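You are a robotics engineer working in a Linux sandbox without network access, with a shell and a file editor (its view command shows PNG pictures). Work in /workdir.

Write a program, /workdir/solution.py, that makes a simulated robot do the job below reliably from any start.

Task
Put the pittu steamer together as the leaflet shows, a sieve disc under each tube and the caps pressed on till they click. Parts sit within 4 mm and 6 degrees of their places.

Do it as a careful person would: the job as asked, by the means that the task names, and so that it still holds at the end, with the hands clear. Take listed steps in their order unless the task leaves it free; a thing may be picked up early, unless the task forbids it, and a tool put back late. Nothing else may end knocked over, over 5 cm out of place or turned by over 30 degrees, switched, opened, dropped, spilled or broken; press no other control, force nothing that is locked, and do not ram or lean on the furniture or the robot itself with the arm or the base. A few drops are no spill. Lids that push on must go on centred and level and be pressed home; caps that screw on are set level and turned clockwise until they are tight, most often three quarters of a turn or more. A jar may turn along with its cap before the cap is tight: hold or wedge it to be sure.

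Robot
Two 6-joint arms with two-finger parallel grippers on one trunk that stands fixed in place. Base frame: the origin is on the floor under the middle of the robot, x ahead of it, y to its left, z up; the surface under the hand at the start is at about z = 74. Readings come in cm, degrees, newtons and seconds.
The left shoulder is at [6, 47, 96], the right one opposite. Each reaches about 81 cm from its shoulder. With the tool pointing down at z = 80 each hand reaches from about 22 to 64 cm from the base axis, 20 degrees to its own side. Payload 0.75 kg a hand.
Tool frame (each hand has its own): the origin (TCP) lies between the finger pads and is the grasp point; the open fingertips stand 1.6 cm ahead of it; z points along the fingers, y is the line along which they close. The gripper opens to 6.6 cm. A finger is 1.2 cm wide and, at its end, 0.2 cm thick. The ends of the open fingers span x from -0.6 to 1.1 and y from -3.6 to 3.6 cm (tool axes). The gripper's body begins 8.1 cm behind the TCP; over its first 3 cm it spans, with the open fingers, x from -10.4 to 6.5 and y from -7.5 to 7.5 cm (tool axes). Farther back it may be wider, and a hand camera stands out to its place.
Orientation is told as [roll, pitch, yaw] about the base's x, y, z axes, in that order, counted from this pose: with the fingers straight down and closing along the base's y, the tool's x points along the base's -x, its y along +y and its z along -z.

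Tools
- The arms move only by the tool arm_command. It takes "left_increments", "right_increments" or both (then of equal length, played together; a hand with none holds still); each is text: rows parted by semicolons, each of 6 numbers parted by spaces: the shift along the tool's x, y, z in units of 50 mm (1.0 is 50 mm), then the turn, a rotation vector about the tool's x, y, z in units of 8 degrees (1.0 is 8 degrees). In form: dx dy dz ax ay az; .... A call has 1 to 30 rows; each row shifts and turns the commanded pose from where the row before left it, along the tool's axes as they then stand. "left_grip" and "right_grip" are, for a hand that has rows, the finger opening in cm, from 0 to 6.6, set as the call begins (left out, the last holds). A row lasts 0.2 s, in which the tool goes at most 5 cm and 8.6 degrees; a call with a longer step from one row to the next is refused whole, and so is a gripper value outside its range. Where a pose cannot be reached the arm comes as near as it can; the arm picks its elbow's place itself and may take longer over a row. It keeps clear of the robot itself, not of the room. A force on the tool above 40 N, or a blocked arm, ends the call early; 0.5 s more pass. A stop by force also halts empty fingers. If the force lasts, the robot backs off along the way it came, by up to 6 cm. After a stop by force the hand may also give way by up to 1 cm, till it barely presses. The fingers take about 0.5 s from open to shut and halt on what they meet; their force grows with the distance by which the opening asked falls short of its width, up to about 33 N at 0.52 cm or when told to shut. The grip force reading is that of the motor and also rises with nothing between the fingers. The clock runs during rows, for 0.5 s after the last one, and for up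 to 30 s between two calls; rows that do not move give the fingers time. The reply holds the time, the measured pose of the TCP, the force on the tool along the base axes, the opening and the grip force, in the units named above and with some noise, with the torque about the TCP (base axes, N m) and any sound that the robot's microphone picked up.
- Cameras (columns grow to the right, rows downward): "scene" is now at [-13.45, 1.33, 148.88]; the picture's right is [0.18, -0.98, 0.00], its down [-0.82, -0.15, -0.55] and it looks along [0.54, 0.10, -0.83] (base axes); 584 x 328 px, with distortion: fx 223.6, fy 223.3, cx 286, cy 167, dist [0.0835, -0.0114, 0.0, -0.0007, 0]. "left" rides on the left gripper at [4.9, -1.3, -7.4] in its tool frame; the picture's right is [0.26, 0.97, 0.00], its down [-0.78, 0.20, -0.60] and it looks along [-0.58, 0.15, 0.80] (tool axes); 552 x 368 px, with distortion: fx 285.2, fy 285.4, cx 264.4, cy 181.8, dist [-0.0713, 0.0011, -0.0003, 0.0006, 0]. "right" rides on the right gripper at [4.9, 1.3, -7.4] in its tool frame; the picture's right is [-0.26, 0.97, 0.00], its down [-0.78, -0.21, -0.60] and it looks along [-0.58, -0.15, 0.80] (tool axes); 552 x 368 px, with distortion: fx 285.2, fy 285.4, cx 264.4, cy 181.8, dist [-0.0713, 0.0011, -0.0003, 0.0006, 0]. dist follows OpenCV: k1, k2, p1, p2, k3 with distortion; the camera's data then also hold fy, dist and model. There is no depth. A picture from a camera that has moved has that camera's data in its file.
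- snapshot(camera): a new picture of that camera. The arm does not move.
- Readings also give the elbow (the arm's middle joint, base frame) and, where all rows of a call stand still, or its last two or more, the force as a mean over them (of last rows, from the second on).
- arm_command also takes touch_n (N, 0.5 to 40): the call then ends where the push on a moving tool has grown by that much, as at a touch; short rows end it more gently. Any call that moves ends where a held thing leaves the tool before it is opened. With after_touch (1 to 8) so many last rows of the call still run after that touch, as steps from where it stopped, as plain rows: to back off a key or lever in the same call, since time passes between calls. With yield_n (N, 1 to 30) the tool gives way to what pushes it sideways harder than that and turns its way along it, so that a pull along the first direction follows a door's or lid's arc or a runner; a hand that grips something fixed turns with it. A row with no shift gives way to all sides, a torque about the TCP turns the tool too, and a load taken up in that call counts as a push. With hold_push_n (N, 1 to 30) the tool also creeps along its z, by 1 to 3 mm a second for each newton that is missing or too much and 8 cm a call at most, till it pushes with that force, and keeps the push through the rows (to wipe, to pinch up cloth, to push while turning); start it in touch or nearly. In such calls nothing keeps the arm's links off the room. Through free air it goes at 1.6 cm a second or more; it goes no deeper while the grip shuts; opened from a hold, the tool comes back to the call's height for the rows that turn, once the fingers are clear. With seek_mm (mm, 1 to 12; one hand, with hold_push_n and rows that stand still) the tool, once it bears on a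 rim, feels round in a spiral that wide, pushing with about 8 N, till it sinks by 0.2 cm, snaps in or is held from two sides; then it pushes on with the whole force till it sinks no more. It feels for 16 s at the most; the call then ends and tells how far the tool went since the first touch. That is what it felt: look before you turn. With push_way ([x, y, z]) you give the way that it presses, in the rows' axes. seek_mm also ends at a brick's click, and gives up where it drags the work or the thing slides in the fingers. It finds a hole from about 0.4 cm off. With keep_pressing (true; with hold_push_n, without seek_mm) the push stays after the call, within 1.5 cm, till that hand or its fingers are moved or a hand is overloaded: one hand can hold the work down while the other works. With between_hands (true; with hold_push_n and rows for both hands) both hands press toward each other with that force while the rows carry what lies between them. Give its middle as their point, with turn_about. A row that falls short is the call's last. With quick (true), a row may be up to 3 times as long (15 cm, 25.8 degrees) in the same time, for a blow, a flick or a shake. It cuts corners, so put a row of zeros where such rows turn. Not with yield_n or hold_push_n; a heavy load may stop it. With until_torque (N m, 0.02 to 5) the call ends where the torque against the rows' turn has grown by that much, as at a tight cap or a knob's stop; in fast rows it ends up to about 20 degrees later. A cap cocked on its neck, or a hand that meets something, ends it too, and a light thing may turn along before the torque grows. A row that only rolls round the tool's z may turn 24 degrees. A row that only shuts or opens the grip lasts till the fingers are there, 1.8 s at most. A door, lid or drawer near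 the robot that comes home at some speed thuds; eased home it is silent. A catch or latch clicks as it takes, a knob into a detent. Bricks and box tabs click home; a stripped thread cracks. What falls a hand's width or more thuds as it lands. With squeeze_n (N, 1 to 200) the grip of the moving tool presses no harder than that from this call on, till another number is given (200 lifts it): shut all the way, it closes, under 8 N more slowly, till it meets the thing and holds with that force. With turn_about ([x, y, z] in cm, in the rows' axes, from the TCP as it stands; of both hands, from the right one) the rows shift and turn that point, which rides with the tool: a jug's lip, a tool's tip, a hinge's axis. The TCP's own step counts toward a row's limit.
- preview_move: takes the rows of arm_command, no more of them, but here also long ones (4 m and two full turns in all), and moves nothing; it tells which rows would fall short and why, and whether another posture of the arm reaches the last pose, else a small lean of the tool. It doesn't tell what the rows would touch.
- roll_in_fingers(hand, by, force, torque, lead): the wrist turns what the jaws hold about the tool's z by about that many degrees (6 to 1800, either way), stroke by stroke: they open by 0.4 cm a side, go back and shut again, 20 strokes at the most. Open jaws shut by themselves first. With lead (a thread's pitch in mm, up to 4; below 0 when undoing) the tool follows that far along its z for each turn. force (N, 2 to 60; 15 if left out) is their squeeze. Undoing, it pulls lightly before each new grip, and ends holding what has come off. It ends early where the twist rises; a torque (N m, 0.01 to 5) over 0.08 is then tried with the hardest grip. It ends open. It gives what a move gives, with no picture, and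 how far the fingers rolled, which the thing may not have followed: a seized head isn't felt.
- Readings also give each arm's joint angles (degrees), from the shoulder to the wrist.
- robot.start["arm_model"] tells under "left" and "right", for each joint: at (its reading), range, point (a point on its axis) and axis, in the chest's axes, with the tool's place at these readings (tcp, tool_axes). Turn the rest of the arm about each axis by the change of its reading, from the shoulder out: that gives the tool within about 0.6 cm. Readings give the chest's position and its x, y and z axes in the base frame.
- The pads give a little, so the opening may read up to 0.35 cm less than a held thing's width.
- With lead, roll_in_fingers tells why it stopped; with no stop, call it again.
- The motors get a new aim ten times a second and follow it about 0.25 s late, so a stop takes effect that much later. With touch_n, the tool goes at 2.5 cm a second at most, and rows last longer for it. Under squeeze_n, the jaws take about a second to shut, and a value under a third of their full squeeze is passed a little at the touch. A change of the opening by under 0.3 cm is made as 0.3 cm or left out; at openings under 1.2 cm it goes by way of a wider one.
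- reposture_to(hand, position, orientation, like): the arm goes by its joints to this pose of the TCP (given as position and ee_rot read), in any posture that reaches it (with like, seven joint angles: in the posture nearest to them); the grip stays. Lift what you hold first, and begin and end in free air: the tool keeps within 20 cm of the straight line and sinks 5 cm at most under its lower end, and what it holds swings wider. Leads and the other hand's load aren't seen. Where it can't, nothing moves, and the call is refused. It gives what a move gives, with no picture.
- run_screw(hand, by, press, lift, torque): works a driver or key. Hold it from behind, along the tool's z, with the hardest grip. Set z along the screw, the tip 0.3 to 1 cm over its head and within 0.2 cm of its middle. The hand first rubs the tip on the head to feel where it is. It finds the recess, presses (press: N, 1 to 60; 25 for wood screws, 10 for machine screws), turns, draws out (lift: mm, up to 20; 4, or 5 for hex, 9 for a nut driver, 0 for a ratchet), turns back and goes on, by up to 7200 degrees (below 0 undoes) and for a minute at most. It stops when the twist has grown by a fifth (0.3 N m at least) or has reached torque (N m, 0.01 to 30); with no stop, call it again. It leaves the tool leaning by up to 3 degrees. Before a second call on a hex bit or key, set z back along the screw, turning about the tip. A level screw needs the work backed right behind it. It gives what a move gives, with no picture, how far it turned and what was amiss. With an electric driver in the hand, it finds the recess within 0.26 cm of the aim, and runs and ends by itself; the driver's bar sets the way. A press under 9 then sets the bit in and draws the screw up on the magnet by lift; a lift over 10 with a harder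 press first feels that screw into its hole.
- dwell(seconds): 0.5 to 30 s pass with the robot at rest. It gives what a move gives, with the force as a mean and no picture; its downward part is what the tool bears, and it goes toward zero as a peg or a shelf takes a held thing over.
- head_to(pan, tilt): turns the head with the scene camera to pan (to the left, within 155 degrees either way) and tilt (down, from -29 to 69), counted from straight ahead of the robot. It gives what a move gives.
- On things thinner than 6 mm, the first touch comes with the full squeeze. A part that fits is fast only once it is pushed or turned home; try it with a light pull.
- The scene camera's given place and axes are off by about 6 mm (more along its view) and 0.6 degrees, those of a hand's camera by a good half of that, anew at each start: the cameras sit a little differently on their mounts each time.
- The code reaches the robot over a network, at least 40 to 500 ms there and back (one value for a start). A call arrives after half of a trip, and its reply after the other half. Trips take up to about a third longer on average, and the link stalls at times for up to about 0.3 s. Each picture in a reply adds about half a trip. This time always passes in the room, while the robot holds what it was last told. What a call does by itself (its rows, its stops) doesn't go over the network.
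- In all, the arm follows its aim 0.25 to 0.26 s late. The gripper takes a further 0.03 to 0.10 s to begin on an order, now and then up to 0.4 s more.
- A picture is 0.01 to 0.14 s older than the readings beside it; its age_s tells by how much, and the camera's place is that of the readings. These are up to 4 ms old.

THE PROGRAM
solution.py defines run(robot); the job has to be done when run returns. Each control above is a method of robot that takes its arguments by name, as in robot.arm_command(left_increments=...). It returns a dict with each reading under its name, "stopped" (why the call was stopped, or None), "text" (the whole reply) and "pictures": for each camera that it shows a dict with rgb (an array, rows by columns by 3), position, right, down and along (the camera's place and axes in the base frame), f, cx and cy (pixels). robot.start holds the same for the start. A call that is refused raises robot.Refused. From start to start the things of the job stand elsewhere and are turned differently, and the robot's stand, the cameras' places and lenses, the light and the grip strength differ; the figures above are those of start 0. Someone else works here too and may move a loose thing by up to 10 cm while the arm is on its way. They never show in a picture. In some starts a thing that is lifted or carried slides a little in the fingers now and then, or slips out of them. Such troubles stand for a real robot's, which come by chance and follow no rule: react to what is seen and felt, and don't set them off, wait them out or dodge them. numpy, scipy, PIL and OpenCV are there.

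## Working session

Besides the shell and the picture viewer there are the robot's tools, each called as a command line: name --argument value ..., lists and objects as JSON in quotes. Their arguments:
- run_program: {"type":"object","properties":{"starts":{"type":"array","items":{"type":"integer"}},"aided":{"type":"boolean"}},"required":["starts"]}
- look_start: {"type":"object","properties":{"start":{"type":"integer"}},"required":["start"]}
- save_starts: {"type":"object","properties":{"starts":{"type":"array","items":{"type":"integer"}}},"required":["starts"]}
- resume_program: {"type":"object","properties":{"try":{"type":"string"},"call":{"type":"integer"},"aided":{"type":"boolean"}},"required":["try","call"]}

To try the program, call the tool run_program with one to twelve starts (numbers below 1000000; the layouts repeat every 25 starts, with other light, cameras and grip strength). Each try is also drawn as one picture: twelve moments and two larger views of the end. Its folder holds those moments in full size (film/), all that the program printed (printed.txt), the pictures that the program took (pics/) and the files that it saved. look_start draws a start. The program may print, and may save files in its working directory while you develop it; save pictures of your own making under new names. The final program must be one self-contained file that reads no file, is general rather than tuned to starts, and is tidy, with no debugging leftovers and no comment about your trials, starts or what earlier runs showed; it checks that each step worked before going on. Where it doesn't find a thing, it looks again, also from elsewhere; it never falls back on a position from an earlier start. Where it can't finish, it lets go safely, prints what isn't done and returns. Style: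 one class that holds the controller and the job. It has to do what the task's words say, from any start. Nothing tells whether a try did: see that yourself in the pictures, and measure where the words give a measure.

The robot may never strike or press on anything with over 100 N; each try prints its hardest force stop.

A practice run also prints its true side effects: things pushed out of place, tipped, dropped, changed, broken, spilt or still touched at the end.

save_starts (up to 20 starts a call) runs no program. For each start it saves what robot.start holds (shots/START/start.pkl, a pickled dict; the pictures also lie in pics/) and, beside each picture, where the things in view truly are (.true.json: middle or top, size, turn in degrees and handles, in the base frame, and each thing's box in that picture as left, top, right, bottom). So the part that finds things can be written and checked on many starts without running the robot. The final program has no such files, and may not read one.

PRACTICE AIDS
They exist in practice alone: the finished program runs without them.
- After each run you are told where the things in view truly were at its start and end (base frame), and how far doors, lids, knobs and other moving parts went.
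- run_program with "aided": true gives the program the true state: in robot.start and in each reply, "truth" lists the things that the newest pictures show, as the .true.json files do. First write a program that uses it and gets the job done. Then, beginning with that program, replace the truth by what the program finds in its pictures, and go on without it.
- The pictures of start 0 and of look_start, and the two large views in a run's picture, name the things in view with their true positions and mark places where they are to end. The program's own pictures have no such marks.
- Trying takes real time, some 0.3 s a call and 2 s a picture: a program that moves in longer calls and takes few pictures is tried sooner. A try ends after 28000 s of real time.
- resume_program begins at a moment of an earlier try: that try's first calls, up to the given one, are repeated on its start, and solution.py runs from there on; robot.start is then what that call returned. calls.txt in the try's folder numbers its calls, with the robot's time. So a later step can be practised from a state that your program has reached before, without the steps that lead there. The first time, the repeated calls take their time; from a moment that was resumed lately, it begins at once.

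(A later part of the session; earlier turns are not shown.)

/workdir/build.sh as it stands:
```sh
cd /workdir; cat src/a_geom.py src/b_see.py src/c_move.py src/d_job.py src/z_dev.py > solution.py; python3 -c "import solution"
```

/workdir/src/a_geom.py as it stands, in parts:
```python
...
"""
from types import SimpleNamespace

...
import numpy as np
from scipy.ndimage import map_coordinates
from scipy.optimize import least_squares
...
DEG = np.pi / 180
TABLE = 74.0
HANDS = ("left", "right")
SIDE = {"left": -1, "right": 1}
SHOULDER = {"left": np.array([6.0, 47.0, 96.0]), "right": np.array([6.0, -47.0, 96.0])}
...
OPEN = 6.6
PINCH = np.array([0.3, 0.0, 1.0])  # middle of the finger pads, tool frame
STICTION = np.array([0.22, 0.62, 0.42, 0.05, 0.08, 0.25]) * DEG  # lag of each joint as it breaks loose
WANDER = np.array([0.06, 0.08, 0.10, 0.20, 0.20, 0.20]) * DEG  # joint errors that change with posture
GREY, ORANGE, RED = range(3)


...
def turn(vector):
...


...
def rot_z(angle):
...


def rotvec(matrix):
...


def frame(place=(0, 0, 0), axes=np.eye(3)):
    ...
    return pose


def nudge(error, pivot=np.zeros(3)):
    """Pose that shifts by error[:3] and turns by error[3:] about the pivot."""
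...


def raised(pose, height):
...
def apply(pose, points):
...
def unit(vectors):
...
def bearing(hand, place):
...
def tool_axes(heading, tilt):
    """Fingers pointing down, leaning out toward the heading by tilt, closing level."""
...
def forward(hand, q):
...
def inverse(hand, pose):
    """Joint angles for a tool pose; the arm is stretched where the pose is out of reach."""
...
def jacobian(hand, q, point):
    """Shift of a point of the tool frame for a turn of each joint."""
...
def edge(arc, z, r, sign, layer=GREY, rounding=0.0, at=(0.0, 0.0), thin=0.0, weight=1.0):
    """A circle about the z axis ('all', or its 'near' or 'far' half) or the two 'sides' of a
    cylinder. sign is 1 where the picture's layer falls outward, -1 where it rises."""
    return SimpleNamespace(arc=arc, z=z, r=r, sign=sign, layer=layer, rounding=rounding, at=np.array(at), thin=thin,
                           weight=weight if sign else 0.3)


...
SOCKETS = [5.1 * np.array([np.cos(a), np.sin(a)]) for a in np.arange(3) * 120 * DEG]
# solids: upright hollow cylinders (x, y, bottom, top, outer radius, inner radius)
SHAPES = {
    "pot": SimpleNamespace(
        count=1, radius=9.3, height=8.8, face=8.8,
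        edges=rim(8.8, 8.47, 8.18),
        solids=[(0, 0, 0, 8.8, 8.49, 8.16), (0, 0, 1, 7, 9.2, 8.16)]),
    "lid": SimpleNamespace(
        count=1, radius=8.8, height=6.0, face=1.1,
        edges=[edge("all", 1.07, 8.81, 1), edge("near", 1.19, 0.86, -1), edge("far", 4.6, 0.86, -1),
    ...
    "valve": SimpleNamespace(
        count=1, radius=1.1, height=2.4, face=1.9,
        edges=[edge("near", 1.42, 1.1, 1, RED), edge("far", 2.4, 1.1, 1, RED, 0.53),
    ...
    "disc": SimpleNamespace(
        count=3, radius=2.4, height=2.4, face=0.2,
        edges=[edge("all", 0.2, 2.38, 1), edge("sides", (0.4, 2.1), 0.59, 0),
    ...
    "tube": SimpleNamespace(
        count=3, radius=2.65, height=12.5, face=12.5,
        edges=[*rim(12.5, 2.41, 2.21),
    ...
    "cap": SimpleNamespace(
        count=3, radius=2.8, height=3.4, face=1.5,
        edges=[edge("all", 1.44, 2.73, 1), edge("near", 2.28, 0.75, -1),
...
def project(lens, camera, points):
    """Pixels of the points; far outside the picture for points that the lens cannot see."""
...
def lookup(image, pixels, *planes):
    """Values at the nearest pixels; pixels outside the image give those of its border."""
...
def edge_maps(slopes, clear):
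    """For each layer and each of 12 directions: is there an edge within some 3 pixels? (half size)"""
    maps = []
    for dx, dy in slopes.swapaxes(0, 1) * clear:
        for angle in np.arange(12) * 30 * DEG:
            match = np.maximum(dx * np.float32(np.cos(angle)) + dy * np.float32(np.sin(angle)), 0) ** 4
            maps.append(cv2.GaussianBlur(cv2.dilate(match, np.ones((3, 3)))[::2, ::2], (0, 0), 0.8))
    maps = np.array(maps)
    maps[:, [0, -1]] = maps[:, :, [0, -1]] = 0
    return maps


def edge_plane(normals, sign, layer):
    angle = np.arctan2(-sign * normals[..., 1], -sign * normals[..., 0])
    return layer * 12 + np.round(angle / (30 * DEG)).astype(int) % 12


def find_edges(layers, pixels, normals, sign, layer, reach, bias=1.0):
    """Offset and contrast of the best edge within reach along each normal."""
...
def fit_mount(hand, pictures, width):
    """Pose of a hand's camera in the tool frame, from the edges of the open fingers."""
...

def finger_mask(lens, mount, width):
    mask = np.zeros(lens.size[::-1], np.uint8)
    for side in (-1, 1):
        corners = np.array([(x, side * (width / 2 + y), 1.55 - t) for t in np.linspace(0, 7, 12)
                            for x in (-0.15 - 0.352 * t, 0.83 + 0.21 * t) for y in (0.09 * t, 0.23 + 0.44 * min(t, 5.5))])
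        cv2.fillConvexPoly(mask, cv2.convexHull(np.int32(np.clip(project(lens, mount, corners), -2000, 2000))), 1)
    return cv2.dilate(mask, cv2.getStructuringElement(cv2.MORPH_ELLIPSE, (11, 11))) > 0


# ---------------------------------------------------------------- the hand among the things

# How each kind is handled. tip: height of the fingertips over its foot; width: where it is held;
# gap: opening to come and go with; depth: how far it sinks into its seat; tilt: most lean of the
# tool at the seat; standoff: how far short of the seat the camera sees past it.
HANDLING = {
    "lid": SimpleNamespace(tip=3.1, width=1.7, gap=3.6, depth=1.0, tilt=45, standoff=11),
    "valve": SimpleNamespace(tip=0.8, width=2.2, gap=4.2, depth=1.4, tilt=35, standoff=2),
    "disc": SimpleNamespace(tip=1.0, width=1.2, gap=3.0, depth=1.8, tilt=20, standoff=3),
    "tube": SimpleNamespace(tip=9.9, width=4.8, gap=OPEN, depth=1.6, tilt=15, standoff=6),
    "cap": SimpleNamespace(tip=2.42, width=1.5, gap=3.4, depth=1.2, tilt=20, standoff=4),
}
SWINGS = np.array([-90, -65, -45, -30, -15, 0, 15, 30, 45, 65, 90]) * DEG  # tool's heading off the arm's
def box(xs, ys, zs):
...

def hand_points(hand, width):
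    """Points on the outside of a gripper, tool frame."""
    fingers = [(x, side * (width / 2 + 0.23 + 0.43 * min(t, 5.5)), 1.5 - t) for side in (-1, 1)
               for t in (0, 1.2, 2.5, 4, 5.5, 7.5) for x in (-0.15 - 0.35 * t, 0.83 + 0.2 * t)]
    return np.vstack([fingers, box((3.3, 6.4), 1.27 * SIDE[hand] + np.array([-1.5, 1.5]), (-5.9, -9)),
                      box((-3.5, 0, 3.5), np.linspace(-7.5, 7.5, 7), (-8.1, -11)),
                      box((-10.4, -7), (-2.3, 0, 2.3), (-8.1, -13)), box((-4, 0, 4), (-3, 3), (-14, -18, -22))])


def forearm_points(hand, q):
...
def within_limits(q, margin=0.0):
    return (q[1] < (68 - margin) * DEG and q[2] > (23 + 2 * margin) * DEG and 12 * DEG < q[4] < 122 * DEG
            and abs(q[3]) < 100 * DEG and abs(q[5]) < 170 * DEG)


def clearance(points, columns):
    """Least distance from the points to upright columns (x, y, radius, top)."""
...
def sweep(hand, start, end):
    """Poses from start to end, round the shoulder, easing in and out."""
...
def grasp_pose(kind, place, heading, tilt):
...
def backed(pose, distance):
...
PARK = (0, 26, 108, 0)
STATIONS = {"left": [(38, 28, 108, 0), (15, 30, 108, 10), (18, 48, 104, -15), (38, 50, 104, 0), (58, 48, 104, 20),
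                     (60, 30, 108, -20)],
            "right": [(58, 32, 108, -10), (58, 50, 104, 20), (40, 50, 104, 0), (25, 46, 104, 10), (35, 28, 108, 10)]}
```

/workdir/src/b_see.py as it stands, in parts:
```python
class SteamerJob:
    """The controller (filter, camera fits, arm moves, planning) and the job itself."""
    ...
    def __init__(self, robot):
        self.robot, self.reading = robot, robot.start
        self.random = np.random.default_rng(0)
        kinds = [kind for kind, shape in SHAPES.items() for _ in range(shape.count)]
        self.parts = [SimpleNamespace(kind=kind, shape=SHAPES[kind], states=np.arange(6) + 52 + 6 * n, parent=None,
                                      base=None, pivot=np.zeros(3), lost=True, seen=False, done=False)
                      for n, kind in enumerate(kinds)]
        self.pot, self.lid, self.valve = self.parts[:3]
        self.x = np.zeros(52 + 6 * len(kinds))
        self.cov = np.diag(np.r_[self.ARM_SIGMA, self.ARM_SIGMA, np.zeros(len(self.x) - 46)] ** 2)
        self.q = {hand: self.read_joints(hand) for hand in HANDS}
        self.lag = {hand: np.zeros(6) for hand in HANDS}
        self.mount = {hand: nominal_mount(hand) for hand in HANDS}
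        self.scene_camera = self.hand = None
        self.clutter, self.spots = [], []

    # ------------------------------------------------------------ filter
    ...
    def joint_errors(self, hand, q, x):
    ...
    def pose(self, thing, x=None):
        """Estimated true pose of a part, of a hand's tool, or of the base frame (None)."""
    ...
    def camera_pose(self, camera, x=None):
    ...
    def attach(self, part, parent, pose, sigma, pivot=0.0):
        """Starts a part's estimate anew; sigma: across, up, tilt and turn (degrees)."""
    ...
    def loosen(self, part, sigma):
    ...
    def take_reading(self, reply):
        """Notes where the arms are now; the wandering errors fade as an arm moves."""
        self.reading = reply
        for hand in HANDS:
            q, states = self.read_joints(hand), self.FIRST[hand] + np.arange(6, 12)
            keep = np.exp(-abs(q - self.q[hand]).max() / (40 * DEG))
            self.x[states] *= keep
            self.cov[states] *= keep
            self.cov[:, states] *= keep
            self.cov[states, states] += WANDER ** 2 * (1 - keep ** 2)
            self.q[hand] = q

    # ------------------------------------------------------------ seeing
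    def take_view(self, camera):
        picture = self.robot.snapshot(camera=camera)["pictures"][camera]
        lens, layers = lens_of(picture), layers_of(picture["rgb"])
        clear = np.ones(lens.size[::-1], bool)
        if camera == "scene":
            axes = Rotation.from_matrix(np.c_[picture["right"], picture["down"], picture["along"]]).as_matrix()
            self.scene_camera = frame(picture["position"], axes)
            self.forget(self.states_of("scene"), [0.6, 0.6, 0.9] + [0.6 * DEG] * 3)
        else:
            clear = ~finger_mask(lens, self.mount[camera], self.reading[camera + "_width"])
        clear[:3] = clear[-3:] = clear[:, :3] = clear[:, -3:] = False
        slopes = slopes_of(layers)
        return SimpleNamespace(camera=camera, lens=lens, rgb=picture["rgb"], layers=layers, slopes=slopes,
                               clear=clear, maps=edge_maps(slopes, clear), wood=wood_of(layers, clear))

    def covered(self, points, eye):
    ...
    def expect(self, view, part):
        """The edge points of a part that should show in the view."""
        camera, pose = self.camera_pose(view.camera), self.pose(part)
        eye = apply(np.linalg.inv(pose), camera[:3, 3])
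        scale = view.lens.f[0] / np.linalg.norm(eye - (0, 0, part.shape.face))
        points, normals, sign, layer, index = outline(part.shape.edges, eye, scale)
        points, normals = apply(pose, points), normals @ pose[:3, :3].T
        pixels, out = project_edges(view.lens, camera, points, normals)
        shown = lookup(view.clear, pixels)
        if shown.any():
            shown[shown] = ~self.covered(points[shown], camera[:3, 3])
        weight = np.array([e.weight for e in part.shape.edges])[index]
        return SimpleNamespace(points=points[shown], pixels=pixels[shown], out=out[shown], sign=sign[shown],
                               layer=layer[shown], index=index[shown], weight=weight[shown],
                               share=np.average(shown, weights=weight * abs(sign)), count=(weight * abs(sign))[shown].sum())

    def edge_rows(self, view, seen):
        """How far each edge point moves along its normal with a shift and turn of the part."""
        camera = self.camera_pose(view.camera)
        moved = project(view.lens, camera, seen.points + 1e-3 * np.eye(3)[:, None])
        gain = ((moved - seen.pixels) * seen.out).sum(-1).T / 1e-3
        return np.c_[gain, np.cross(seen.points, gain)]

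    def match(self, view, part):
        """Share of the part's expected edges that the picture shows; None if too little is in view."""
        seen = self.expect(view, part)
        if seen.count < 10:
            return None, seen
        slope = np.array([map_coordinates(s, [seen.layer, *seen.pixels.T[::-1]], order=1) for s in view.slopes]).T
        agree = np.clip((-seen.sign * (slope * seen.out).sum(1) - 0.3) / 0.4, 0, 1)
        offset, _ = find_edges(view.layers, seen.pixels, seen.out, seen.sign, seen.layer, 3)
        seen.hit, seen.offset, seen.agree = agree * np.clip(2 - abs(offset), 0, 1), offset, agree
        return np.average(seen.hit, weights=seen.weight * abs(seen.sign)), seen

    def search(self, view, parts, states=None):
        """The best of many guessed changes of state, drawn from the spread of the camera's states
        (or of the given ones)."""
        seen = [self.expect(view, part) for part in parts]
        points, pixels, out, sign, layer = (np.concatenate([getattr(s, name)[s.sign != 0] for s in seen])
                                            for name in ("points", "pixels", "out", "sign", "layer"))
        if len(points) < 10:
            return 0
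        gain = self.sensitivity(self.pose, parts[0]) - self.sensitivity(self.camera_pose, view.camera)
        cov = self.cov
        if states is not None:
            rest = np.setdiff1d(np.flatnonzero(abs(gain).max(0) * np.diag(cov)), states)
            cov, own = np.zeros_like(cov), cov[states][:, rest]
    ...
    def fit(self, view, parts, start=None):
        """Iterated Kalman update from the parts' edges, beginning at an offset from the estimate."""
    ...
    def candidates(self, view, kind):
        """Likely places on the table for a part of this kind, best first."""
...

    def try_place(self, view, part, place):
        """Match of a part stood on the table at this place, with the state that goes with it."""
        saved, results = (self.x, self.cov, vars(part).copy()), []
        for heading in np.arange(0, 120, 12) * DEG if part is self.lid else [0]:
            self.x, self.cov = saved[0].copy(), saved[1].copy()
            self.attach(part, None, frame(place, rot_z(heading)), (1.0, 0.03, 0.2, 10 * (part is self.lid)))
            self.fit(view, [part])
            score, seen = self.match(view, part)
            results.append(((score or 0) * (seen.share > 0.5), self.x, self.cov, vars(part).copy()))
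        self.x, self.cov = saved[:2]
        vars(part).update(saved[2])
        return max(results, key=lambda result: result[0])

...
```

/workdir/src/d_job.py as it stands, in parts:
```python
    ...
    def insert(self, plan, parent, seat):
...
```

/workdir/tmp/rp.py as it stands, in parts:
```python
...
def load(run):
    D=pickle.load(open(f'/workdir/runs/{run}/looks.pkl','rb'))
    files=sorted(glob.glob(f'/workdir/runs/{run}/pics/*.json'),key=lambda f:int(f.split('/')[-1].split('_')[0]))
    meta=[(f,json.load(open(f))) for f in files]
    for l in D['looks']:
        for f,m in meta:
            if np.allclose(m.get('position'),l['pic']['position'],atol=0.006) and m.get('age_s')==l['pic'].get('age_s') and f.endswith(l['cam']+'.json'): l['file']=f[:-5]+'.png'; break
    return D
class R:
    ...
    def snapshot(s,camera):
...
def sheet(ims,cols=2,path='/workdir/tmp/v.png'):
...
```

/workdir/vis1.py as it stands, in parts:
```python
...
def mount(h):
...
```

```bash
cd /workdir; cat > tmp/k.py <<'EOF'
import pickle,numpy as np,sys
sys.path.insert(0,'/workdir'); import solution as S
np.set_printoptions(precision=2,suppress=True,linewidth=220)
L=pickle.load(open('runs/013_start0/k.pkl','rb'))
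segs=[]
for l in L:
    if l is None: segs.append([])
    else: segs[-1].append(l)
for seg in segs:
    E=[];T=[]
    for q,e,F,M,st in seg:
        P=S.forward('left',q)
        Jv=S.jacobian('left',q,np.zeros(3))/100
        Jw=np.array([S.rotvec(S.forward('left',q+1e-5*s)[:3,:3]@P[:3,:3].T)/1e-5 for s in np.eye(6)]).T
        tau=-(Jv.T@F+Jw.T@M)
        print(P[:3,3],'e',e/S.DEG,'tau',tau,F,M,st)
        if st: break
        E.append(e);T.append(tau)
    E=np.array(E);T=np.array(T)
    print('K',np.array([np.polyfit(E[:,j],T[:,j],1)[0] for j in range(6)]))
EOF
python3 tmp/k.py
```

```text
[30.06 19.03 77.3 ] e [ 0.01 -0.03  0.03 -0.   -0.1   0.01] tau [-0.03  0.67  0.39 -0.03 -0.02  0.02] [0.15, -0.22, 1.88] [0.01, 0.1, -0.02] None
[30.07 19.01 76.56] e [-0.   -0.12  0.08 -0.   -0.06  0.  ] tau [-0.06  0.75  0.5   0.01  0.02  0.05] [0.31, -0.39, 1.96] [0.03, 0.08, -0.05] None
[30.03 19.04 75.9 ] e [-0.02  0.   -0.03 -0.   -0.07 -0.02] tau [-0.02  0.79  0.61 -0.01  0.08  0.03] [0.53, -0.59, 1.92] [0.02, 0.1, -0.03] None
[30.07 19.02 75.64] e [ 0.01  0.64  0.05 -0.   -0.79  0.01] tau [-0.11  4.8   0.97 -0.04 -1.01  0.01] [-2.4, 2.39, 15.75] [0.23, 0.23, -0.01] None
[30.08 19.02 75.64] e [ 0.02  1.79 -0.07 -0.01 -1.71  0.03] tau [-0.1  10.11  0.58  0.02 -2.92  0.04] [-7.6, 8.59, 35.39] [0.47, 0.4, -0.04] None
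[30.08 19.02 75.64] e [ 0.52  1.79 -0.07 -0.01 -1.71 -0.17] tau [ 0.63 10.91  1.    0.31 -2.94  0.06] [-5.95, 9.77, 37.61] [0.55, 0.39, -0.06] None
[30.09 19.02 75.64] e [-0.36  1.78 -0.06 -0.35 -1.72 -0.08] tau [-0.56 10.46  0.6  -0.03 -3.01  0.12] [-8.69, 8.25, 36.57] [0.48, 0.38, -0.12] None
[30.09 19.02 75.64] e [ 0.03  1.78 -0.06 -0.01 -1.72 -0.46] tau [-0.28 10.19 -0.06 -0.15 -3.22 -0.03] [-9.56, 9.82, 36.41] [0.33, 0.34, 0.03] None
[30.14 19.06 75.65] e [ 0.13  2.33 -0.13 -0.01 -1.6  -0.46] tau [-0.23 -0.26 -0.36 -0.09 -0.11 -0.03] [-1.0, 0.1, -0.4] [-0.01, -0.04, 0.03] stopped in row 4 (left hand): the force on the tool passed its limit at 42 N (the readings are from after the stop); the commanded pose is now the measured one
K [ 76.83 301.32  20.69   7.95 107.07   6.13]
[30.37 19.05 77.23] e [ 0.03 -0.09 -0.06 -0.25 -0.25  0.42] tau [ 0.18  0.65 -0.1  -0.04  0.01 -0.02] [-0.46, 1.21, 2.66] [0.07, 0.09, 0.01] None
[30.29 19.14 76.54] e [ 0.04  0.07 -0.2  -0.17 -0.03  0.52] tau [ 0.23  0.53 -0.59  0.03  0.14  0.07] [-0.99, 2.42, 2.91] [0.05, 0.04, -0.08] None
[30.21 19.18 75.75] e [-0.08 -0.09 -0.34 -0.48 -0.34  0.8 ] tau [ 0.08  0.42 -0.8   0.    0.22  0.03] [-1.67, 2.29, 2.9] [0.09, 0.02, -0.01] None
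[30.23 19.12 75.5 ] e [-0.08  0.83 -0.53 -0.31  0.1   0.72] tau [ 0.04  4.14 -2.88  0.    0.34  0.02] [-9.09, 10.7, 19.83] [0.23, 0.2, -0.02] None
[30.25 19.1  75.5 ] e [   0.59    0.78   -0.52 -359.4    -0.04  359.59] tau [ 0.82  4.07 -2.43 -0.07  0.18  0.1 ] [-6.5, 11.21, 18.72] [0.22, 0.11, -0.08] None
[30.25 19.09 75.5 ] e [ -0.47   0.78  -0.51   0.33  -0.03 359.71] tau [-0.12  3.69 -2.55 -0.02  0.21 -0.05] [-8.67, 9.26, 17.34] [0.08, 0.09, 0.05] None
[30.25 19.08 75.5 ] e [ -0.03   0.77  -0.49   0.06  -0.02 359.83] tau [ 0.27  3.94 -2.71 -0.12  0.22 -0.07] [-8.47, 10.52, 18.48] [0.09, 0.09, 0.08] None
[30.28 19.06 75.47] e [ 0.01  1.15 -0.46  0.23 -0.21  0.05] tau [ 0.19  5.3  -2.5  -0.04 -0.1   0.01] [-9.48, 11.61, 22.84] [0.09, 0.01, 0.02] None
[30.28 19.03 75.48] e [-0.02  0.16 -0.42  0.21 -0.16  0.19] tau [ 0.18  1.75 -2.52 -0.03  0.44  0.01] [-6.13, 7.76, 10.18] [0.02, -0.03, 0.01] None
[30.32 18.99 75.48] e [   0.1     0.63   -0.3  -359.17   -0.07  359.63] tau [ 0.04  3.72 -2.15  0.02  0.03  0.04] [-7.57, 8.97, 16.57] [0.04, -0.02, -0.02] None
[30.32 19.   75.48] e [ -0.03   0.6    0.13   0.06  -0.27 359.83] tau [ 0.22  3.91 -0.15 -0.05 -0.54 -0.02] [-3.55, 5.0, 14.2] [0.05, 0.1, 0.0] None
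[30.33 18.98 75.48] e [ -0.04   0.62  -0.77   0.04  -0.05 359.84] tau [ 0.47  3.83 -3.47 -0.15  0.43 -0.07] [-9.39, 12.49, 19.16] [0.04, 0.08, 0.06] None
[30.38 18.92 75.47] e [ -0.     0.49  -0.21   0.28  -0.32 359.74] tau [ 0.21  2.86 -1.23 -0.09 -0.01 -0.06] [-4.63, 5.96, 12.36] [0.13, 0.14, 0.06] None
[30.38 18.93 75.47] e [ -0.01   0.49  -0.23   1.37  -0.34 359.5 ] tau [-0.28  2.67 -0.96  0.16 -0.1   0.12] [-4.62, 4.75, 11.09] [0.08, 0.06, -0.14] None
[30.37 18.91 75.47] e [-0.03  0.49 -0.21 -0.96 -0.32  0.32] tau [ 0.49  3.2  -1.5  -0.16 -0.11 -0.08] [-5.17, 7.63, 13.56] [-0.04, -0.01, 0.08] None
[30.39 18.91 75.47] e [   0.12    0.48   -0.18 -359.05   -0.3   359.86] tau [ 0.22  3.78 -1.47  0.03 -0.09  0.09] [-5.7, 7.8, 15.99] [0.17, 0.09, -0.08] None
[30.47 18.8  75.5 ] e [   0.09    0.28   -0.22 -359.16    0.06  359.78] tau [ 0.17  1.62 -1.1   0.03  0.11  0.07] [-3.03, 4.52, 7.67] [0.11, 0.08, -0.08] None
[30.48 18.78 75.5 ] e [-0.13  0.42  0.08 -0.27 -1.4  -0.01] tau [ 0.26  3.2   0.9  -0.03 -0.85  0.01] [-0.96, 2.35, 9.49] [-0.14, -0.06, -0.04] None
[30.49 18.77 75.5 ] e [ -0.03   0.44   0.16   0.28   0.   359.88] tau [ 0.06  2.7  -0.18  0.01 -0.42  0.04] [-2.91, 3.62, 9.58] [-0.01, -0.09, -0.01] None
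[30.5  18.77 75.51] e [ -0.04   0.43   0.12   0.15  -0.16 360.29] tau [ 0.17  2.19  0.35 -0.03 -0.37  0.01] [-1.02, 1.86, 7.37] [0.12, 0.08, 0.0] None
[30.49 18.75 75.5 ] e [-0.13  0.34  0.04 -0.18 -0.53  0.  ] tau [ 0.32  3.14 -0.03 -0.08 -0.43 -0.03] [-2.37, 4.04, 11.26] [0.06, 0.13, 0.0] None
[30.5  18.76 75.5 ] e [   0.02    0.37    0.09 -359.47   -0.34  359.77] tau [ 0.24  2.51 -0.16 -0.04 -0.39 -0.01] [-2.27, 3.72, 8.91] [-0.08, 0.0, -0.03] None
[30.37 18.93 76.23] e [   0.04   -0.98    0.45 -359.38   -0.23  359.52] tau [ 0.15 -0.98  0.56 -0.09 -0.1  -0.08] [2.17, -2.12, -4.53] [-0.12, -0.03, 0.06] None
[30.36 18.95 77.8 ] e [  0.02  -0.81   0.36   0.53  -0.16 359.67] tau [ 0.44 -0.96  0.62 -0.07 -0.13 -0.01] [3.1, -1.8, -4.43] [-0.06, -0.04, 0.01] None
[30.35 18.92 79.28] e [   0.     -0.88    0.35 -359.06   -0.22  359.32] tau [ 0.1  -0.65  0.88 -0.08 -0.29 -0.08] [2.56, -2.74, -3.67] [-0.11, -0.01, 0.05] None
[30.28 19.01 80.66] e [   0.02   -0.99    0.19 -358.55   -0.3   358.83] tau [ 0.32 -0.89  0.3  -0.03 -0.1  -0.01] [2.37, -1.41, -3.75] [-0.08, -0.05, 0.0] None
[30.1  19.1  82.08] e [-0.15 -0.91 -0.14  1.43 -0.34 -1.31] tau [ 0.14 -1.13 -0.19  0.    0.06  0.  ] [1.5, -1.07, -3.97] [-0.08, -0.04, -0.02] None
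[29.84 19.14 83.49] e [  -0.37   -0.78   -0.5  -323.13   -0.32  323.24] tau [-0.24 -1.35 -0.88  0.    0.41 -0.  ] [-0.17, -0.79, -3.59] [0.07, 0.06, 0.0] None
[30.44 19.19 84.24] e [   0.31   -2.66   -1.14  170.29    2.21 -169.39] tau [-0.01 -0.97 -0.04 -0.03  0.11 -0.03] [1.5, -1.7, -3.0] [0.05, 0.13, -0.01] None
[30.37 19.07 84.96] e [   0.19   -4.03   -1.84 -138.75    6.83  139.7 ] tau [-0.41 -0.81 -0.01  0.04 -0.18  0.04] [0.48, -2.12, -2.97] [-0.05, -0.07, -0.03] None
K [29.23 85.36 68.86 -0.    0.9   0.  ]
```

```bash
cd /workdir; sh build.sh; cat > tmp/map.py <<'EOF'
from rp import *
ims=[]
for run in sys.argv[1:]:
    D=pickle.load(open(f'/workdir/runs/{run}/looks.pkl','rb')); k=5
    im=np.full((80*k,136*k,3),40,np.uint8)
    P=lambda x,y:(int((68-y)*k),int((90-x)*k))
    cells=S.box(np.arange(14, 86), np.arange(-62, 66), (0,))
    for c in cells[D['bare'][0]]: cv2.rectangle(im,P(c[0]+.5,c[1]+.5),P(c[0]-.5,c[1]-.5),(110,70,40),-1)
    for x,y,r,top in D['clutter']: cv2.circle(im,P(x,y),3,{0:(90,90,255),1:(0,200,200)}.get(int((top-76.4)/2.5),(255,60,60)),-1)
    for c in D['spots']: cv2.circle(im,P(c[0],c[1]),1,(0,255,0),-1)
    l=D['looks'][11]
    for kind,pose,lost,*_ in l['post']:
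        if pose is not None: cv2.circle(im,P(*pose[:2,3]),int(S.SHAPES[kind].radius*k),(255,255,255),1); cv2.putText(im,kind[:2],P(pose[0,3]-1,pose[1,3]+2),0,0.4,(255,255,0),1)
    seen={}
    for l in D['looks'][:12]:
        for t in l['truth'] or []:
            if not any(w in t['name'] for w in('steamer','valve','sieve','tube')): seen[t['name'],tuple(t['centre'])]=t
    for t in seen.values(): cv2.circle(im,P(*t['centre'][:2]),int(min(t['size'][:2])/2*k),(255,0,255),1)
    cv2.putText(im,run,(5,15),0,0.5,(255,255,255),1); ims.append(im)
sheet(ims,2)
EOF
cd tmp; python3 map.py 011_start0 011_start5
```

```text
(no output)
```

View /workdir/tmp/v.png

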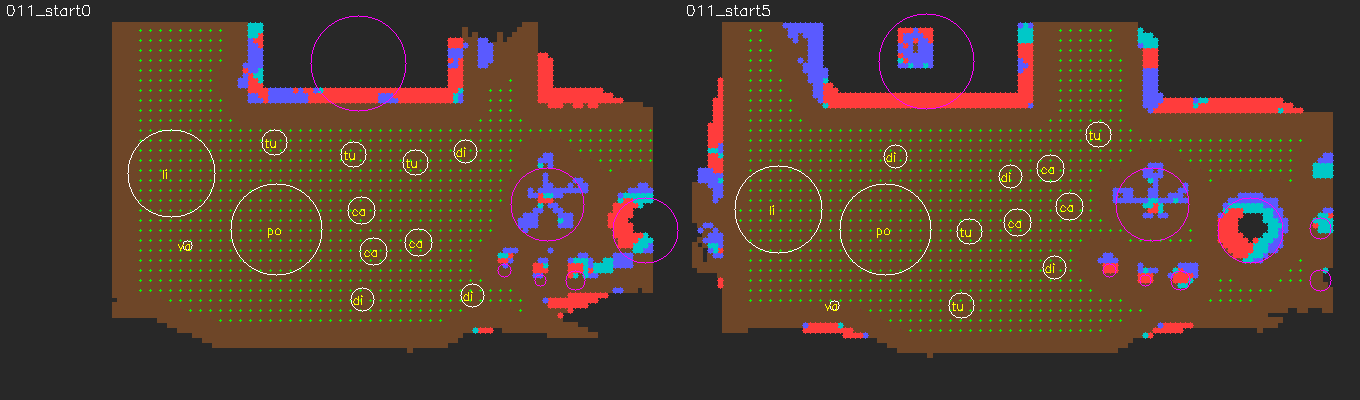

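```bash
cd /workdir; python3 tmp/rp.py x1 011_start5 44 164 167 171 174 254 257 261 264 | grep -v try
```

```text
44
   fit pot 1.00/0.1 lid 0.12/0.4 tube 0.14/0.6 cap 0.78/0.4
   fit pot 1.00/0.1 cap 0.53/0.7
164
   fit lid 0.79/0.3 valve 0.94/0.5 disc 0.88/0.4 disc 0.04/0.3 tube 0.72/0.7 cap 0.76/0.3 cap 1.00/0.7
   fit lid 0.79/0.3 valve 0.94/0.5 disc 0.88/0.4 tube 0.72/0.7 cap 0.76/0.3 cap 1.00/0.7
167
   fit lid 0.90/0.3 valve 0.97/0.3 disc 0.84/0.4 disc 0.15/0.5 tube 0.75/0.7 cap 1.00/0.3
   fit lid 0.90/0.3 valve 0.98/0.3 disc 0.86/0.4 tube 0.75/0.7 cap 1.00/0.3Traceback (most recent call last):
  File "/workdir/tmp/rp.py", line 50, in <module>
    l=next(l for l in D['looks'] if l['n']==int(a)); j=job(l,D); print(a)
StopIteration
```

View /workdir/tmp/v.png

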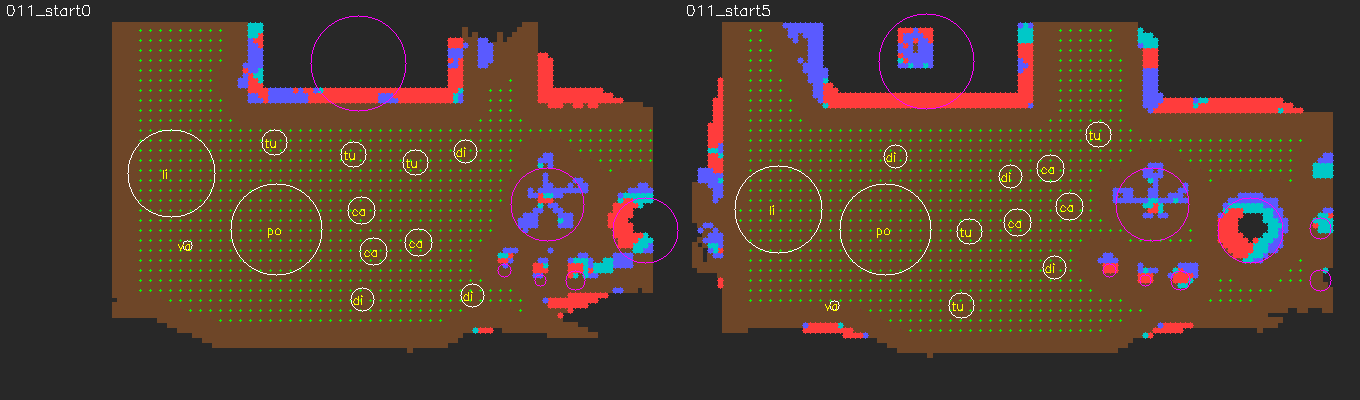

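```bash
cd /workdir; sed -i "s/l=next(l for l in D\['looks'\] if l\['n'\]==int(a)); j=job(l,D); print(a)/l=min(D['looks'],key=lambda l:abs(l['n']-int(a))); j=job(l,D); print(l['n'])/" tmp/rp.py; python3 tmp/rp.py x1 011_start5 44 164 167 172 174 254 257 261 265 | grep -v try
```

```text
44
   fit pot 1.00/0.1 lid 0.12/0.4 tube 0.14/0.6 cap 0.78/0.4
   fit pot 1.00/0.1 cap 0.53/0.7
164
   fit lid 0.79/0.3 valve 0.94/0.5 disc 0.88/0.4 disc 0.04/0.3 tube 0.72/0.7 cap 0.76/0.3 cap 1.00/0.7
   fit lid 0.79/0.3 valve 0.94/0.5 disc 0.88/0.4 tube 0.72/0.7 cap 0.76/0.3 cap 1.00/0.7
167
   fit lid 0.90/0.3 valve 0.97/0.3 disc 0.84/0.4 disc 0.15/0.5 tube 0.75/0.7 cap 1.00/0.3
   fit lid 0.90/0.3 valve 0.98/0.3 disc 0.86/0.4 tube 0.75/0.7 cap 1.00/0.3
172
   fit lid 0.77/0.3 valve 0.88/0.5 disc 0.89/0.4 tube 0.78/0.7
175
   fit lid 0.74/0.3 valve 0.96/0.5 disc 0.86/0.4 tube 0.96/1.0 cap 1.00/0.6
254
   fit lid 0.50/0.2 disc 0.00/0.2 tube 0.73/0.3 tube 0.97/0.6 cap 0.93/1.0 cap 0.76/0.6
   fit lid 0.50/0.2 tube 0.72/0.3 tube 0.97/0.6 cap 0.93/1.0 cap 0.76/0.6
257
   fit lid 0.51/0.2 disc 0.00/0.2 tube 0.73/0.2 tube 0.91/0.6 cap 0.93/1.0 cap 0.78/0.6
   fit lid 0.51/0.2 tube 0.73/0.2 tube 0.91/0.6 cap 0.93/1.0 cap 0.78/0.6
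261
   fit lid 0.56/0.2 valve 0.96/0.3 tube 0.88/0.1 tube 0.85/0.5 cap 0.91/0.8 cap 0.78/0.6
265
   fit lid 0.57/0.2 valve 0.93/0.3 tube 0.74/0.1 tube 0.89/0.7 cap 0.79/0.9 cap 0.90/0.8
```

View /workdir/tmp/v.png

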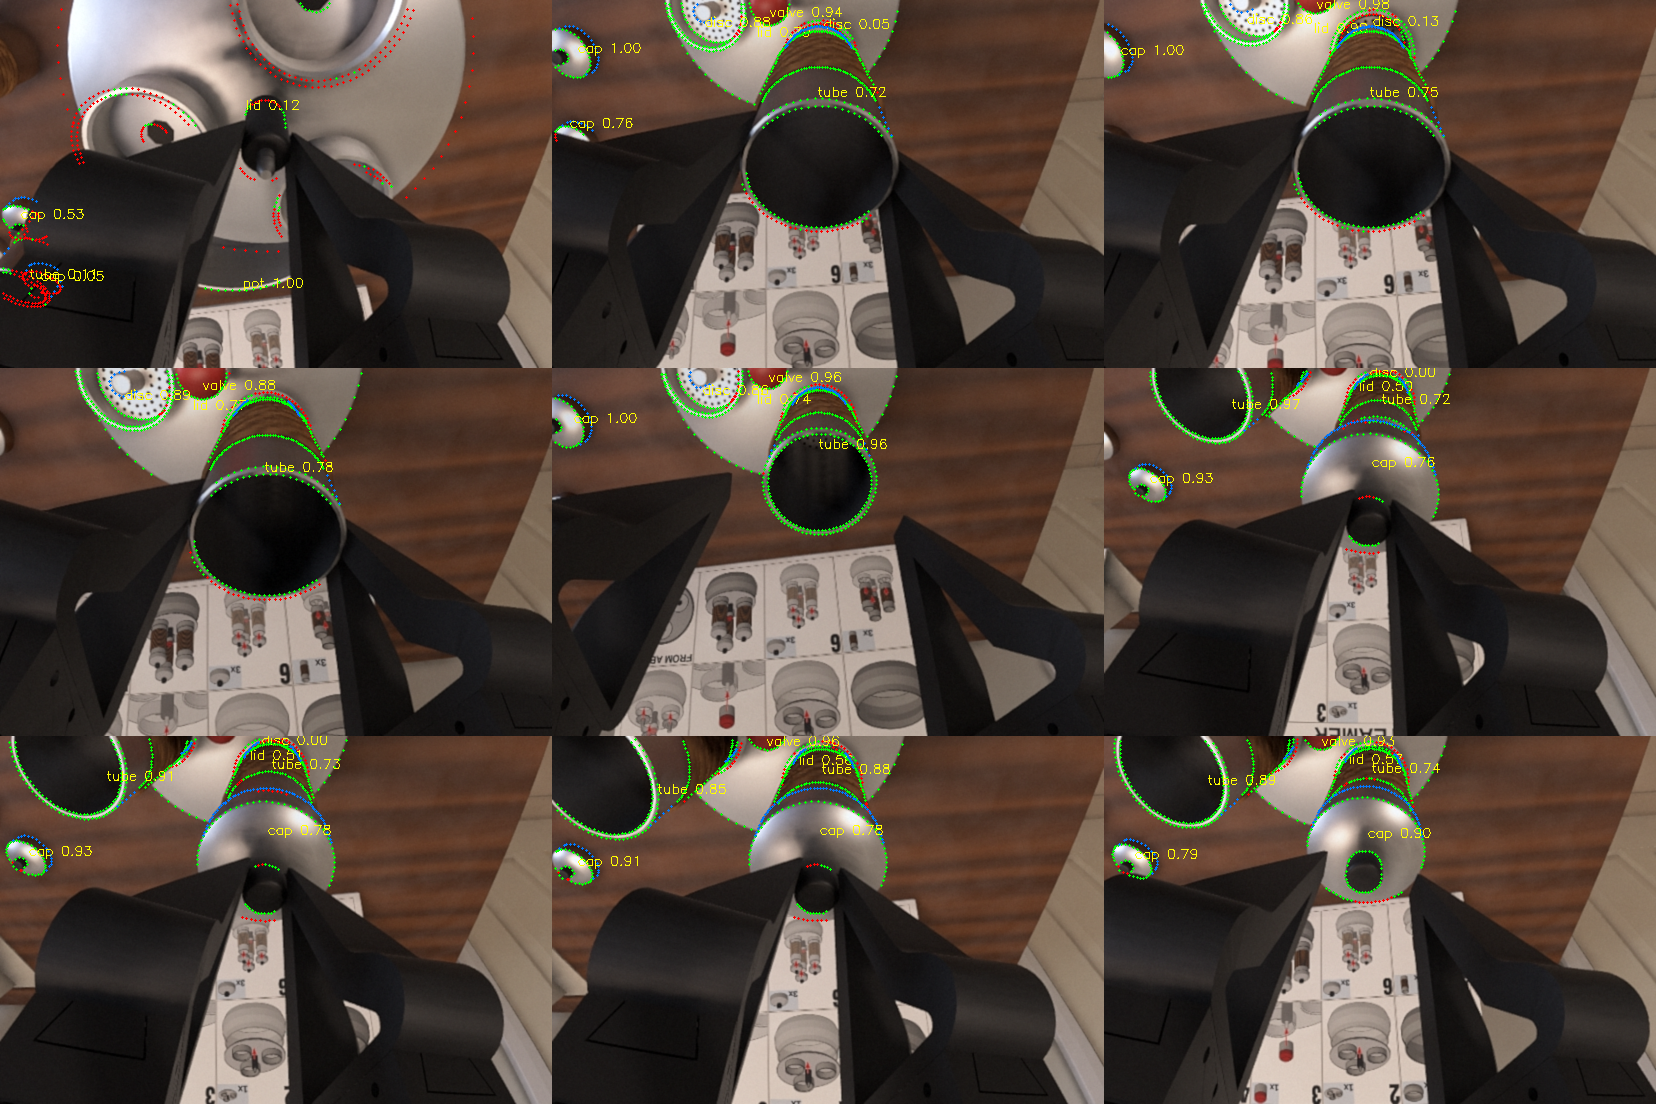

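```bash
cd /workdir; cp -r src src_v1; python3 - <<'EOF'
import re
def sub(path, old, new, n=1):
    s=open(path).read(); assert s.count(old)>=1, (path, old); open(path,'w').write(s.replace(old,new) if n==0 else s.replace(old,new,n))
A='src/a_geom.py'
sub(A,"from scipy.ndimage import map_coordinates","from scipy.ndimage import distance_transform_edt, map_coordinates")
sub(A,"""STICTION = np.array([0.22, 0.62, 0.42, 0.05, 0.08, 0.25]) * DEG  # lag of each joint as it breaks loose
""","""STICTION = np.array([0.27, 0.58, 0.34, 0.11, 0.11, 0.28]) * DEG  # usual lag of each joint as it breaks loose
STIFFNESS = np.array([80, 300, 260, 60, 110, 30]) * 100  # of each joint, N cm to the radian
""")
sub(A,"""GREY, ORANGE, RED = range(3)
""","""GREY, ORANGE, RED, EITHER = range(4)  # layers of a picture; the last is grey with edges of either sign
GRID = np.array([14, -62, TABLE]), (72, 128, 34)  # corner and size of the table's map, in cells of 1 cm
""")
sub(A,"""    return SimpleNamespace(arc=arc, z=z, r=r, sign=sign, layer=layer, rounding=rounding, at=np.array(at), thin=thin,
                           weight=weight if sign else 0.3)""",
"""    return SimpleNamespace(arc=arc, z=z, r=r, sign=sign, layer=layer, rounding=rounding, at=np.array(at), thin=thin,
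                           weight=weight if sign else 0.3, telling=weight * abs(sign),
                           on_wood=sign == 1 and layer == GREY and not thin)""")
sub(A,"""    maps = np.array(maps)
""","""    maps = np.array(maps + [np.maximum(maps[n], maps[(n + 6) % 12]) for n in range(12)])
""")
sub(A,"""    angle = np.arctan2(-sign * normals[..., 1], -sign * normals[..., 0])
    return layer * 12 + np.round(angle / (30 * DEG)).astype(int) % 12""",
"""    direction = np.round(np.arctan2(normals[..., 1], normals[..., 0]) / (30 * DEG)).astype(int) + 6 * (sign > 0)
    return np.where(sign, layer, EITHER) * 12 + direction % 12""")
s=open(A).read()
i=s.index("def finger_mask"); k=s.index("# ---------------------------------------------------------------- the hand among")
s=s[:i]+'''def finger_mask(lens, mount, width):
    mask = np.zeros(lens.size[::-1], np.uint8)
    blade = [(x, y, 1.55 - t) for t in np.linspace(0, 7, 12)
             for x in (-0.15 - 0.352 * t, 0.83 + 0.21 * t) for y in (0.09 * t, 0.23 + 0.44 * min(t, 5.5))]
    hub = [(2.1 * np.cos(a), y, 2.1 * np.sin(a) - 4.4) for a in np.arange(0, 360, 20) * DEG for y in (1, 4.7)]
    for solid in (blade, hub):
        for side in (-1, 1):
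            corners = project(lens, mount, np.add(solid, (0, width / 2, 0)) * (1, side, 1))
            cv2.fillConvexPoly(mask, cv2.convexHull(np.int32(np.clip(corners, -2000, 2000))), 1)
    return cv2.dilate(mask, cv2.getStructuringElement(cv2.MORPH_ELLIPSE, (11, 11))) > 0


'''+s[k:]
open(A,'w').write(s)
sub(A,"""q[2] > (23 + 2 * margin) * DEG""","""q[2] > (31 + 5 * margin) * DEG""")
sub(A,"""    return np.vstack([fingers, box((3.3, 6.4),""","""    hubs = box((-2, 2), np.array([-1, 1]) * (width / 2 + 4.6), (-3,))
    return np.vstack([fingers, hubs, box((3.3, 6.4),""")
sub(A,"""def hand_points(""",'''def ring(radius, count):
    around = np.arange(count) * 2 * np.pi / count
    return radius * np.c_[np.cos(around), np.sin(around), 0 * around]


def hand_points(''')
sub(A,"""tilt=35, standoff=2)""","tilt=35, standoff=0)")
sub(A,"""tilt=20, standoff=3)""","tilt=20, standoff=0)")
sub(A,"""tilt=15, standoff=6)""","tilt=15, standoff=0)")
sub(A,"""tilt=20, standoff=4)""","tilt=20, standoff=0)")

B='src/b_see.py'
sub(B,"""        self.lag = {hand: np.zeros(6) for hand in HANDS}
""","""        self.friction = {hand: SimpleNamespace(lag=np.zeros(6), band=STICTION.copy(),
                                               cov=np.diag(np.r_[STICTION, STICTION / 4] ** 2)) for hand in HANDS}
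""")
sub(B,"""        self.scene_camera = self.hand = None
        self.clutter, self.spots = [], []
""","""        self.scene_camera, self.clicked = None, False
        self.leeway, self.clutter = np.zeros(GRID[1][:2]), np.full(GRID[1], 20.0)
""")
sub(B,"""base=None, pivot=np.zeros(3), lost=True, seen=False, done=False)""","""base=None, pivot=np.zeros(3), lost=True, seen=False, missed=False, seat=None)""")
sub(B,"""        self.reading = reply
""","""        self.reading = reply
        self.clicked |= bool(re.search(r"heard:.*(snap|click)", reply["text"]))
""")
sub(A,"from types import","import re\nfrom types import")
sub(B,"""            self.q[hand] = q
""","""            self.friction[hand].lag -= q - self.q[hand]
            self.q[hand] = q
""")
sub(B,"""        picture = self.robot.snapshot(camera=camera)["pictures"][camera]
""","""        self.take_reading(self.robot.snapshot(camera=camera))
        picture = self.reading["pictures"][camera]
""")
s=open(B).read()
i=s.index("        weight = np.array([e.weight for e in part.shape.edges])[index]"); k=s.index("    def edge_rows")
s=s[:i]+'''        weight, telling, on_wood = np.array([(e.weight, e.telling, e.on_wood) for e in part.shape.edges])[index].T
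        if part.parent is not None:
            sign = np.where(on_wood, 0, sign)
        return SimpleNamespace(points=points[shown], pixels=pixels[shown], out=out[shown], sign=sign[shown],
                               layer=layer[shown], weight=weight[shown], telling=telling[shown], scale=scale,
                               share=np.average(shown, weights=telling), count=telling[shown].sum())

'''+s[k:]
i=s.index("        agree = np.clip((-seen.sign"); k=s.index("    def search")
s=s[:i]+'''        rise = (slope * seen.out).sum(1)
        agree = np.clip((np.where(seen.sign, -seen.sign * rise, abs(rise)) - 0.3) / 0.4, 0, 1)
        offset, _ = find_edges(view.layers, seen.pixels, seen.out, seen.sign, seen.layer, 3)
        return np.average(agree * np.clip(2 - abs(offset), 0, 1), weights=seen.telling), seen

'''+s[k:]
s=s.replace("getattr(s, name)[s.sign != 0]","getattr(s, name)[s.telling > 0]")
i=s.index("    def try_place")
s=s[:i]+'''    def stands_on_wood(self, view, part):
        camera, around = self.camera_pose(view.camera), self.place(part) + ring(part.shape.radius + 1, 24)
        pixels = project(view.lens, camera, around)
        shown = lookup(view.clear, pixels) & ~self.covered(around, camera[:3, 3])
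        return lookup(view.wood, pixels)[shown].sum() >= 0.3 * shown.sum()

    def try_place(self, view, part, place):
        """Match of a part stood on the table at this place, with the state that goes with it."""
        saved, results = (self.x, self.cov, vars(part).copy()), []
        for heading in np.arange(0, 120, 12) * DEG if part is self.lid else [0]:
            self.x, self.cov = saved[0].copy(), saved[1].copy()
            self.attach(part, None, frame(place, rot_z(heading)), (1.0, 0.03, 0.2, 10 * (part is self.lid)))
            self.fit(view, [part])
            score, seen = self.match(view, part)
            credible = score and seen.share > 0.5 and self.stands_on_wood(view, part)
            results.append((score if credible else 0, self.x, self.cov, vars(part).copy()))
        self.x, self.cov = saved[:2]
        vars(part).update(saved[2])
        return max(results, key=lambda result: result[0])

    def discover(self, view, kind):
        """Looks over the table for the lost parts of this kind."""
        lost = [part for part in self.parts if part.kind == kind and part.lost]
        for place in self.candidates(view, kind) if lost else []:
            part = min(lost, key=lambda p: 15 if p.base is None else np.linalg.norm(self.place(p) - place))
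            score, *state = self.try_place(view, part, place)
            self.note("try", kind, place, score)
            if score > part.shape.proof:
                self.x, self.cov = state[:2]
                vars(part).update(state[2], seen=True, missed=False)
                lost = [p for p in lost if p is not part]
            if not lost:
                break

    def look(self, camera):
        """Takes a picture and updates all that it shows. A part that should show plainly and does
        not is missed; on the table it is then lost, and is looked for in this and later pictures."""
        view = self.take_view(camera)
        known = [part for part in self.parts if not part.lost]
        prior, start = (self.x.copy(), self.cov.copy()), np.zeros_like(self.x)
        resting = [part for part in known if part.parent not in HANDS]
        if resting and camera != "scene":
            start += self.search(view, resting)
        self.x = prior[0] + start
        shown = [part for part in known if self.expect(view, part).count >= 10]
        for part in shown:
            self.x = prior[0] + start
            start += self.search(view, [part], part.states)
        for part in self.parts:
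            part.seen = part.missed = False
        while shown:
            self.x, self.cov = prior[0].copy(), prior[1].copy()
            self.fit(view, shown, start)
            matches = [self.match(view, part) for part in shown]
            self.note("fit", [(p.kind, m[0], m[1].share) for p, m in zip(shown, matches)])
            for part, (score, seen) in zip(shown, matches):
                part.seen = (score or 0) > 0.45
                part.missed = score is not None and score < 0.3 and seen.share > 0.5 and seen.scale > 6
            if all(part.seen for part in shown):
                break
            shown = [part for part in shown if part.seen]
        else:
            self.x, self.cov = prior
        for part in known:
            part.lost = part.missed and part.parent is None
        for kind in ("pot", "lid") if camera == "scene" else ("pot", "lid", "tube", "valve", "cap", "disc"):
            self.discover(view, kind)
        return view
'''
open(B,'w').write(s)
for kind,v in (("count=1, radius=9.3",.55),("count=1, radius=8.8",.55),("count=1, radius=1.1",.8),("count=3, radius=2.4",.8),("count=3, radius=2.65",.55),("count=3, radius=2.8",.8)):
    s=open(A).read(); s,n=re.subn(re.escape(kind)+r"(, height=[\d.]+, face=[\d.]+),",kind+r"\1, proof=%s,"%v,s); assert n==1; open(A,'w').write(s)
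sub(A,"# solids: upright hollow","# face: height of the outline that is looked for; proof: match needed to believe a new find;\n# solids: upright hollow")
EOF
cat > src/c_move.py <<'EOF'

    # ------------------------------------------------------------ moving

    def joints_for(self, hand, pose):
        """The joint readings at which the tool truly has this pose."""
        q = inverse(hand, frame(-self.x[self.FIRST[hand]:][12:15]) @ pose)
        return q - self.joint_errors(hand, q, self.x)

    def learn_friction(self, hand, moved, lead):
        """Kalman update after a free move: a joint that slid has come to rest at the edge of its band."""
        friction = self.friction[hand]
        slid = (moved * np.sign(lead) > 0.08 * DEG) & (abs(lead) > 0.99 * friction.band)
        at_edge = slid | (abs(friction.lag) > friction.band)
        rows = np.c_[np.eye(6), -np.diag(np.sign(np.where(slid, lead, friction.lag)))]
        state = np.r_[friction.lag, friction.band]
        surprise = abs(rows @ state) * at_edge
        drift = 0.03 * abs(moved).max() + surprise * (surprise > 0.4 * DEG)
        cov, rows = friction.cov + np.diag(np.r_[drift, STICTION / 50] ** 2), rows[at_edge]
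        gain = cov @ rows.T @ np.linalg.inv(rows @ cov @ rows.T + (0.1 * DEG) ** 2 * np.eye(len(rows)))
        state, friction.cov = state - gain @ rows @ state, cov - gain @ rows @ cov
        friction.lag, friction.band = state[:6], np.clip(state[6:], 0.4 * STICTION, 1.8 * STICTION)

    def play(self, hand, joints, leads, grip=None, contact=False):
        """Runs through joint readings, the command leading each by what friction or a push needs."""
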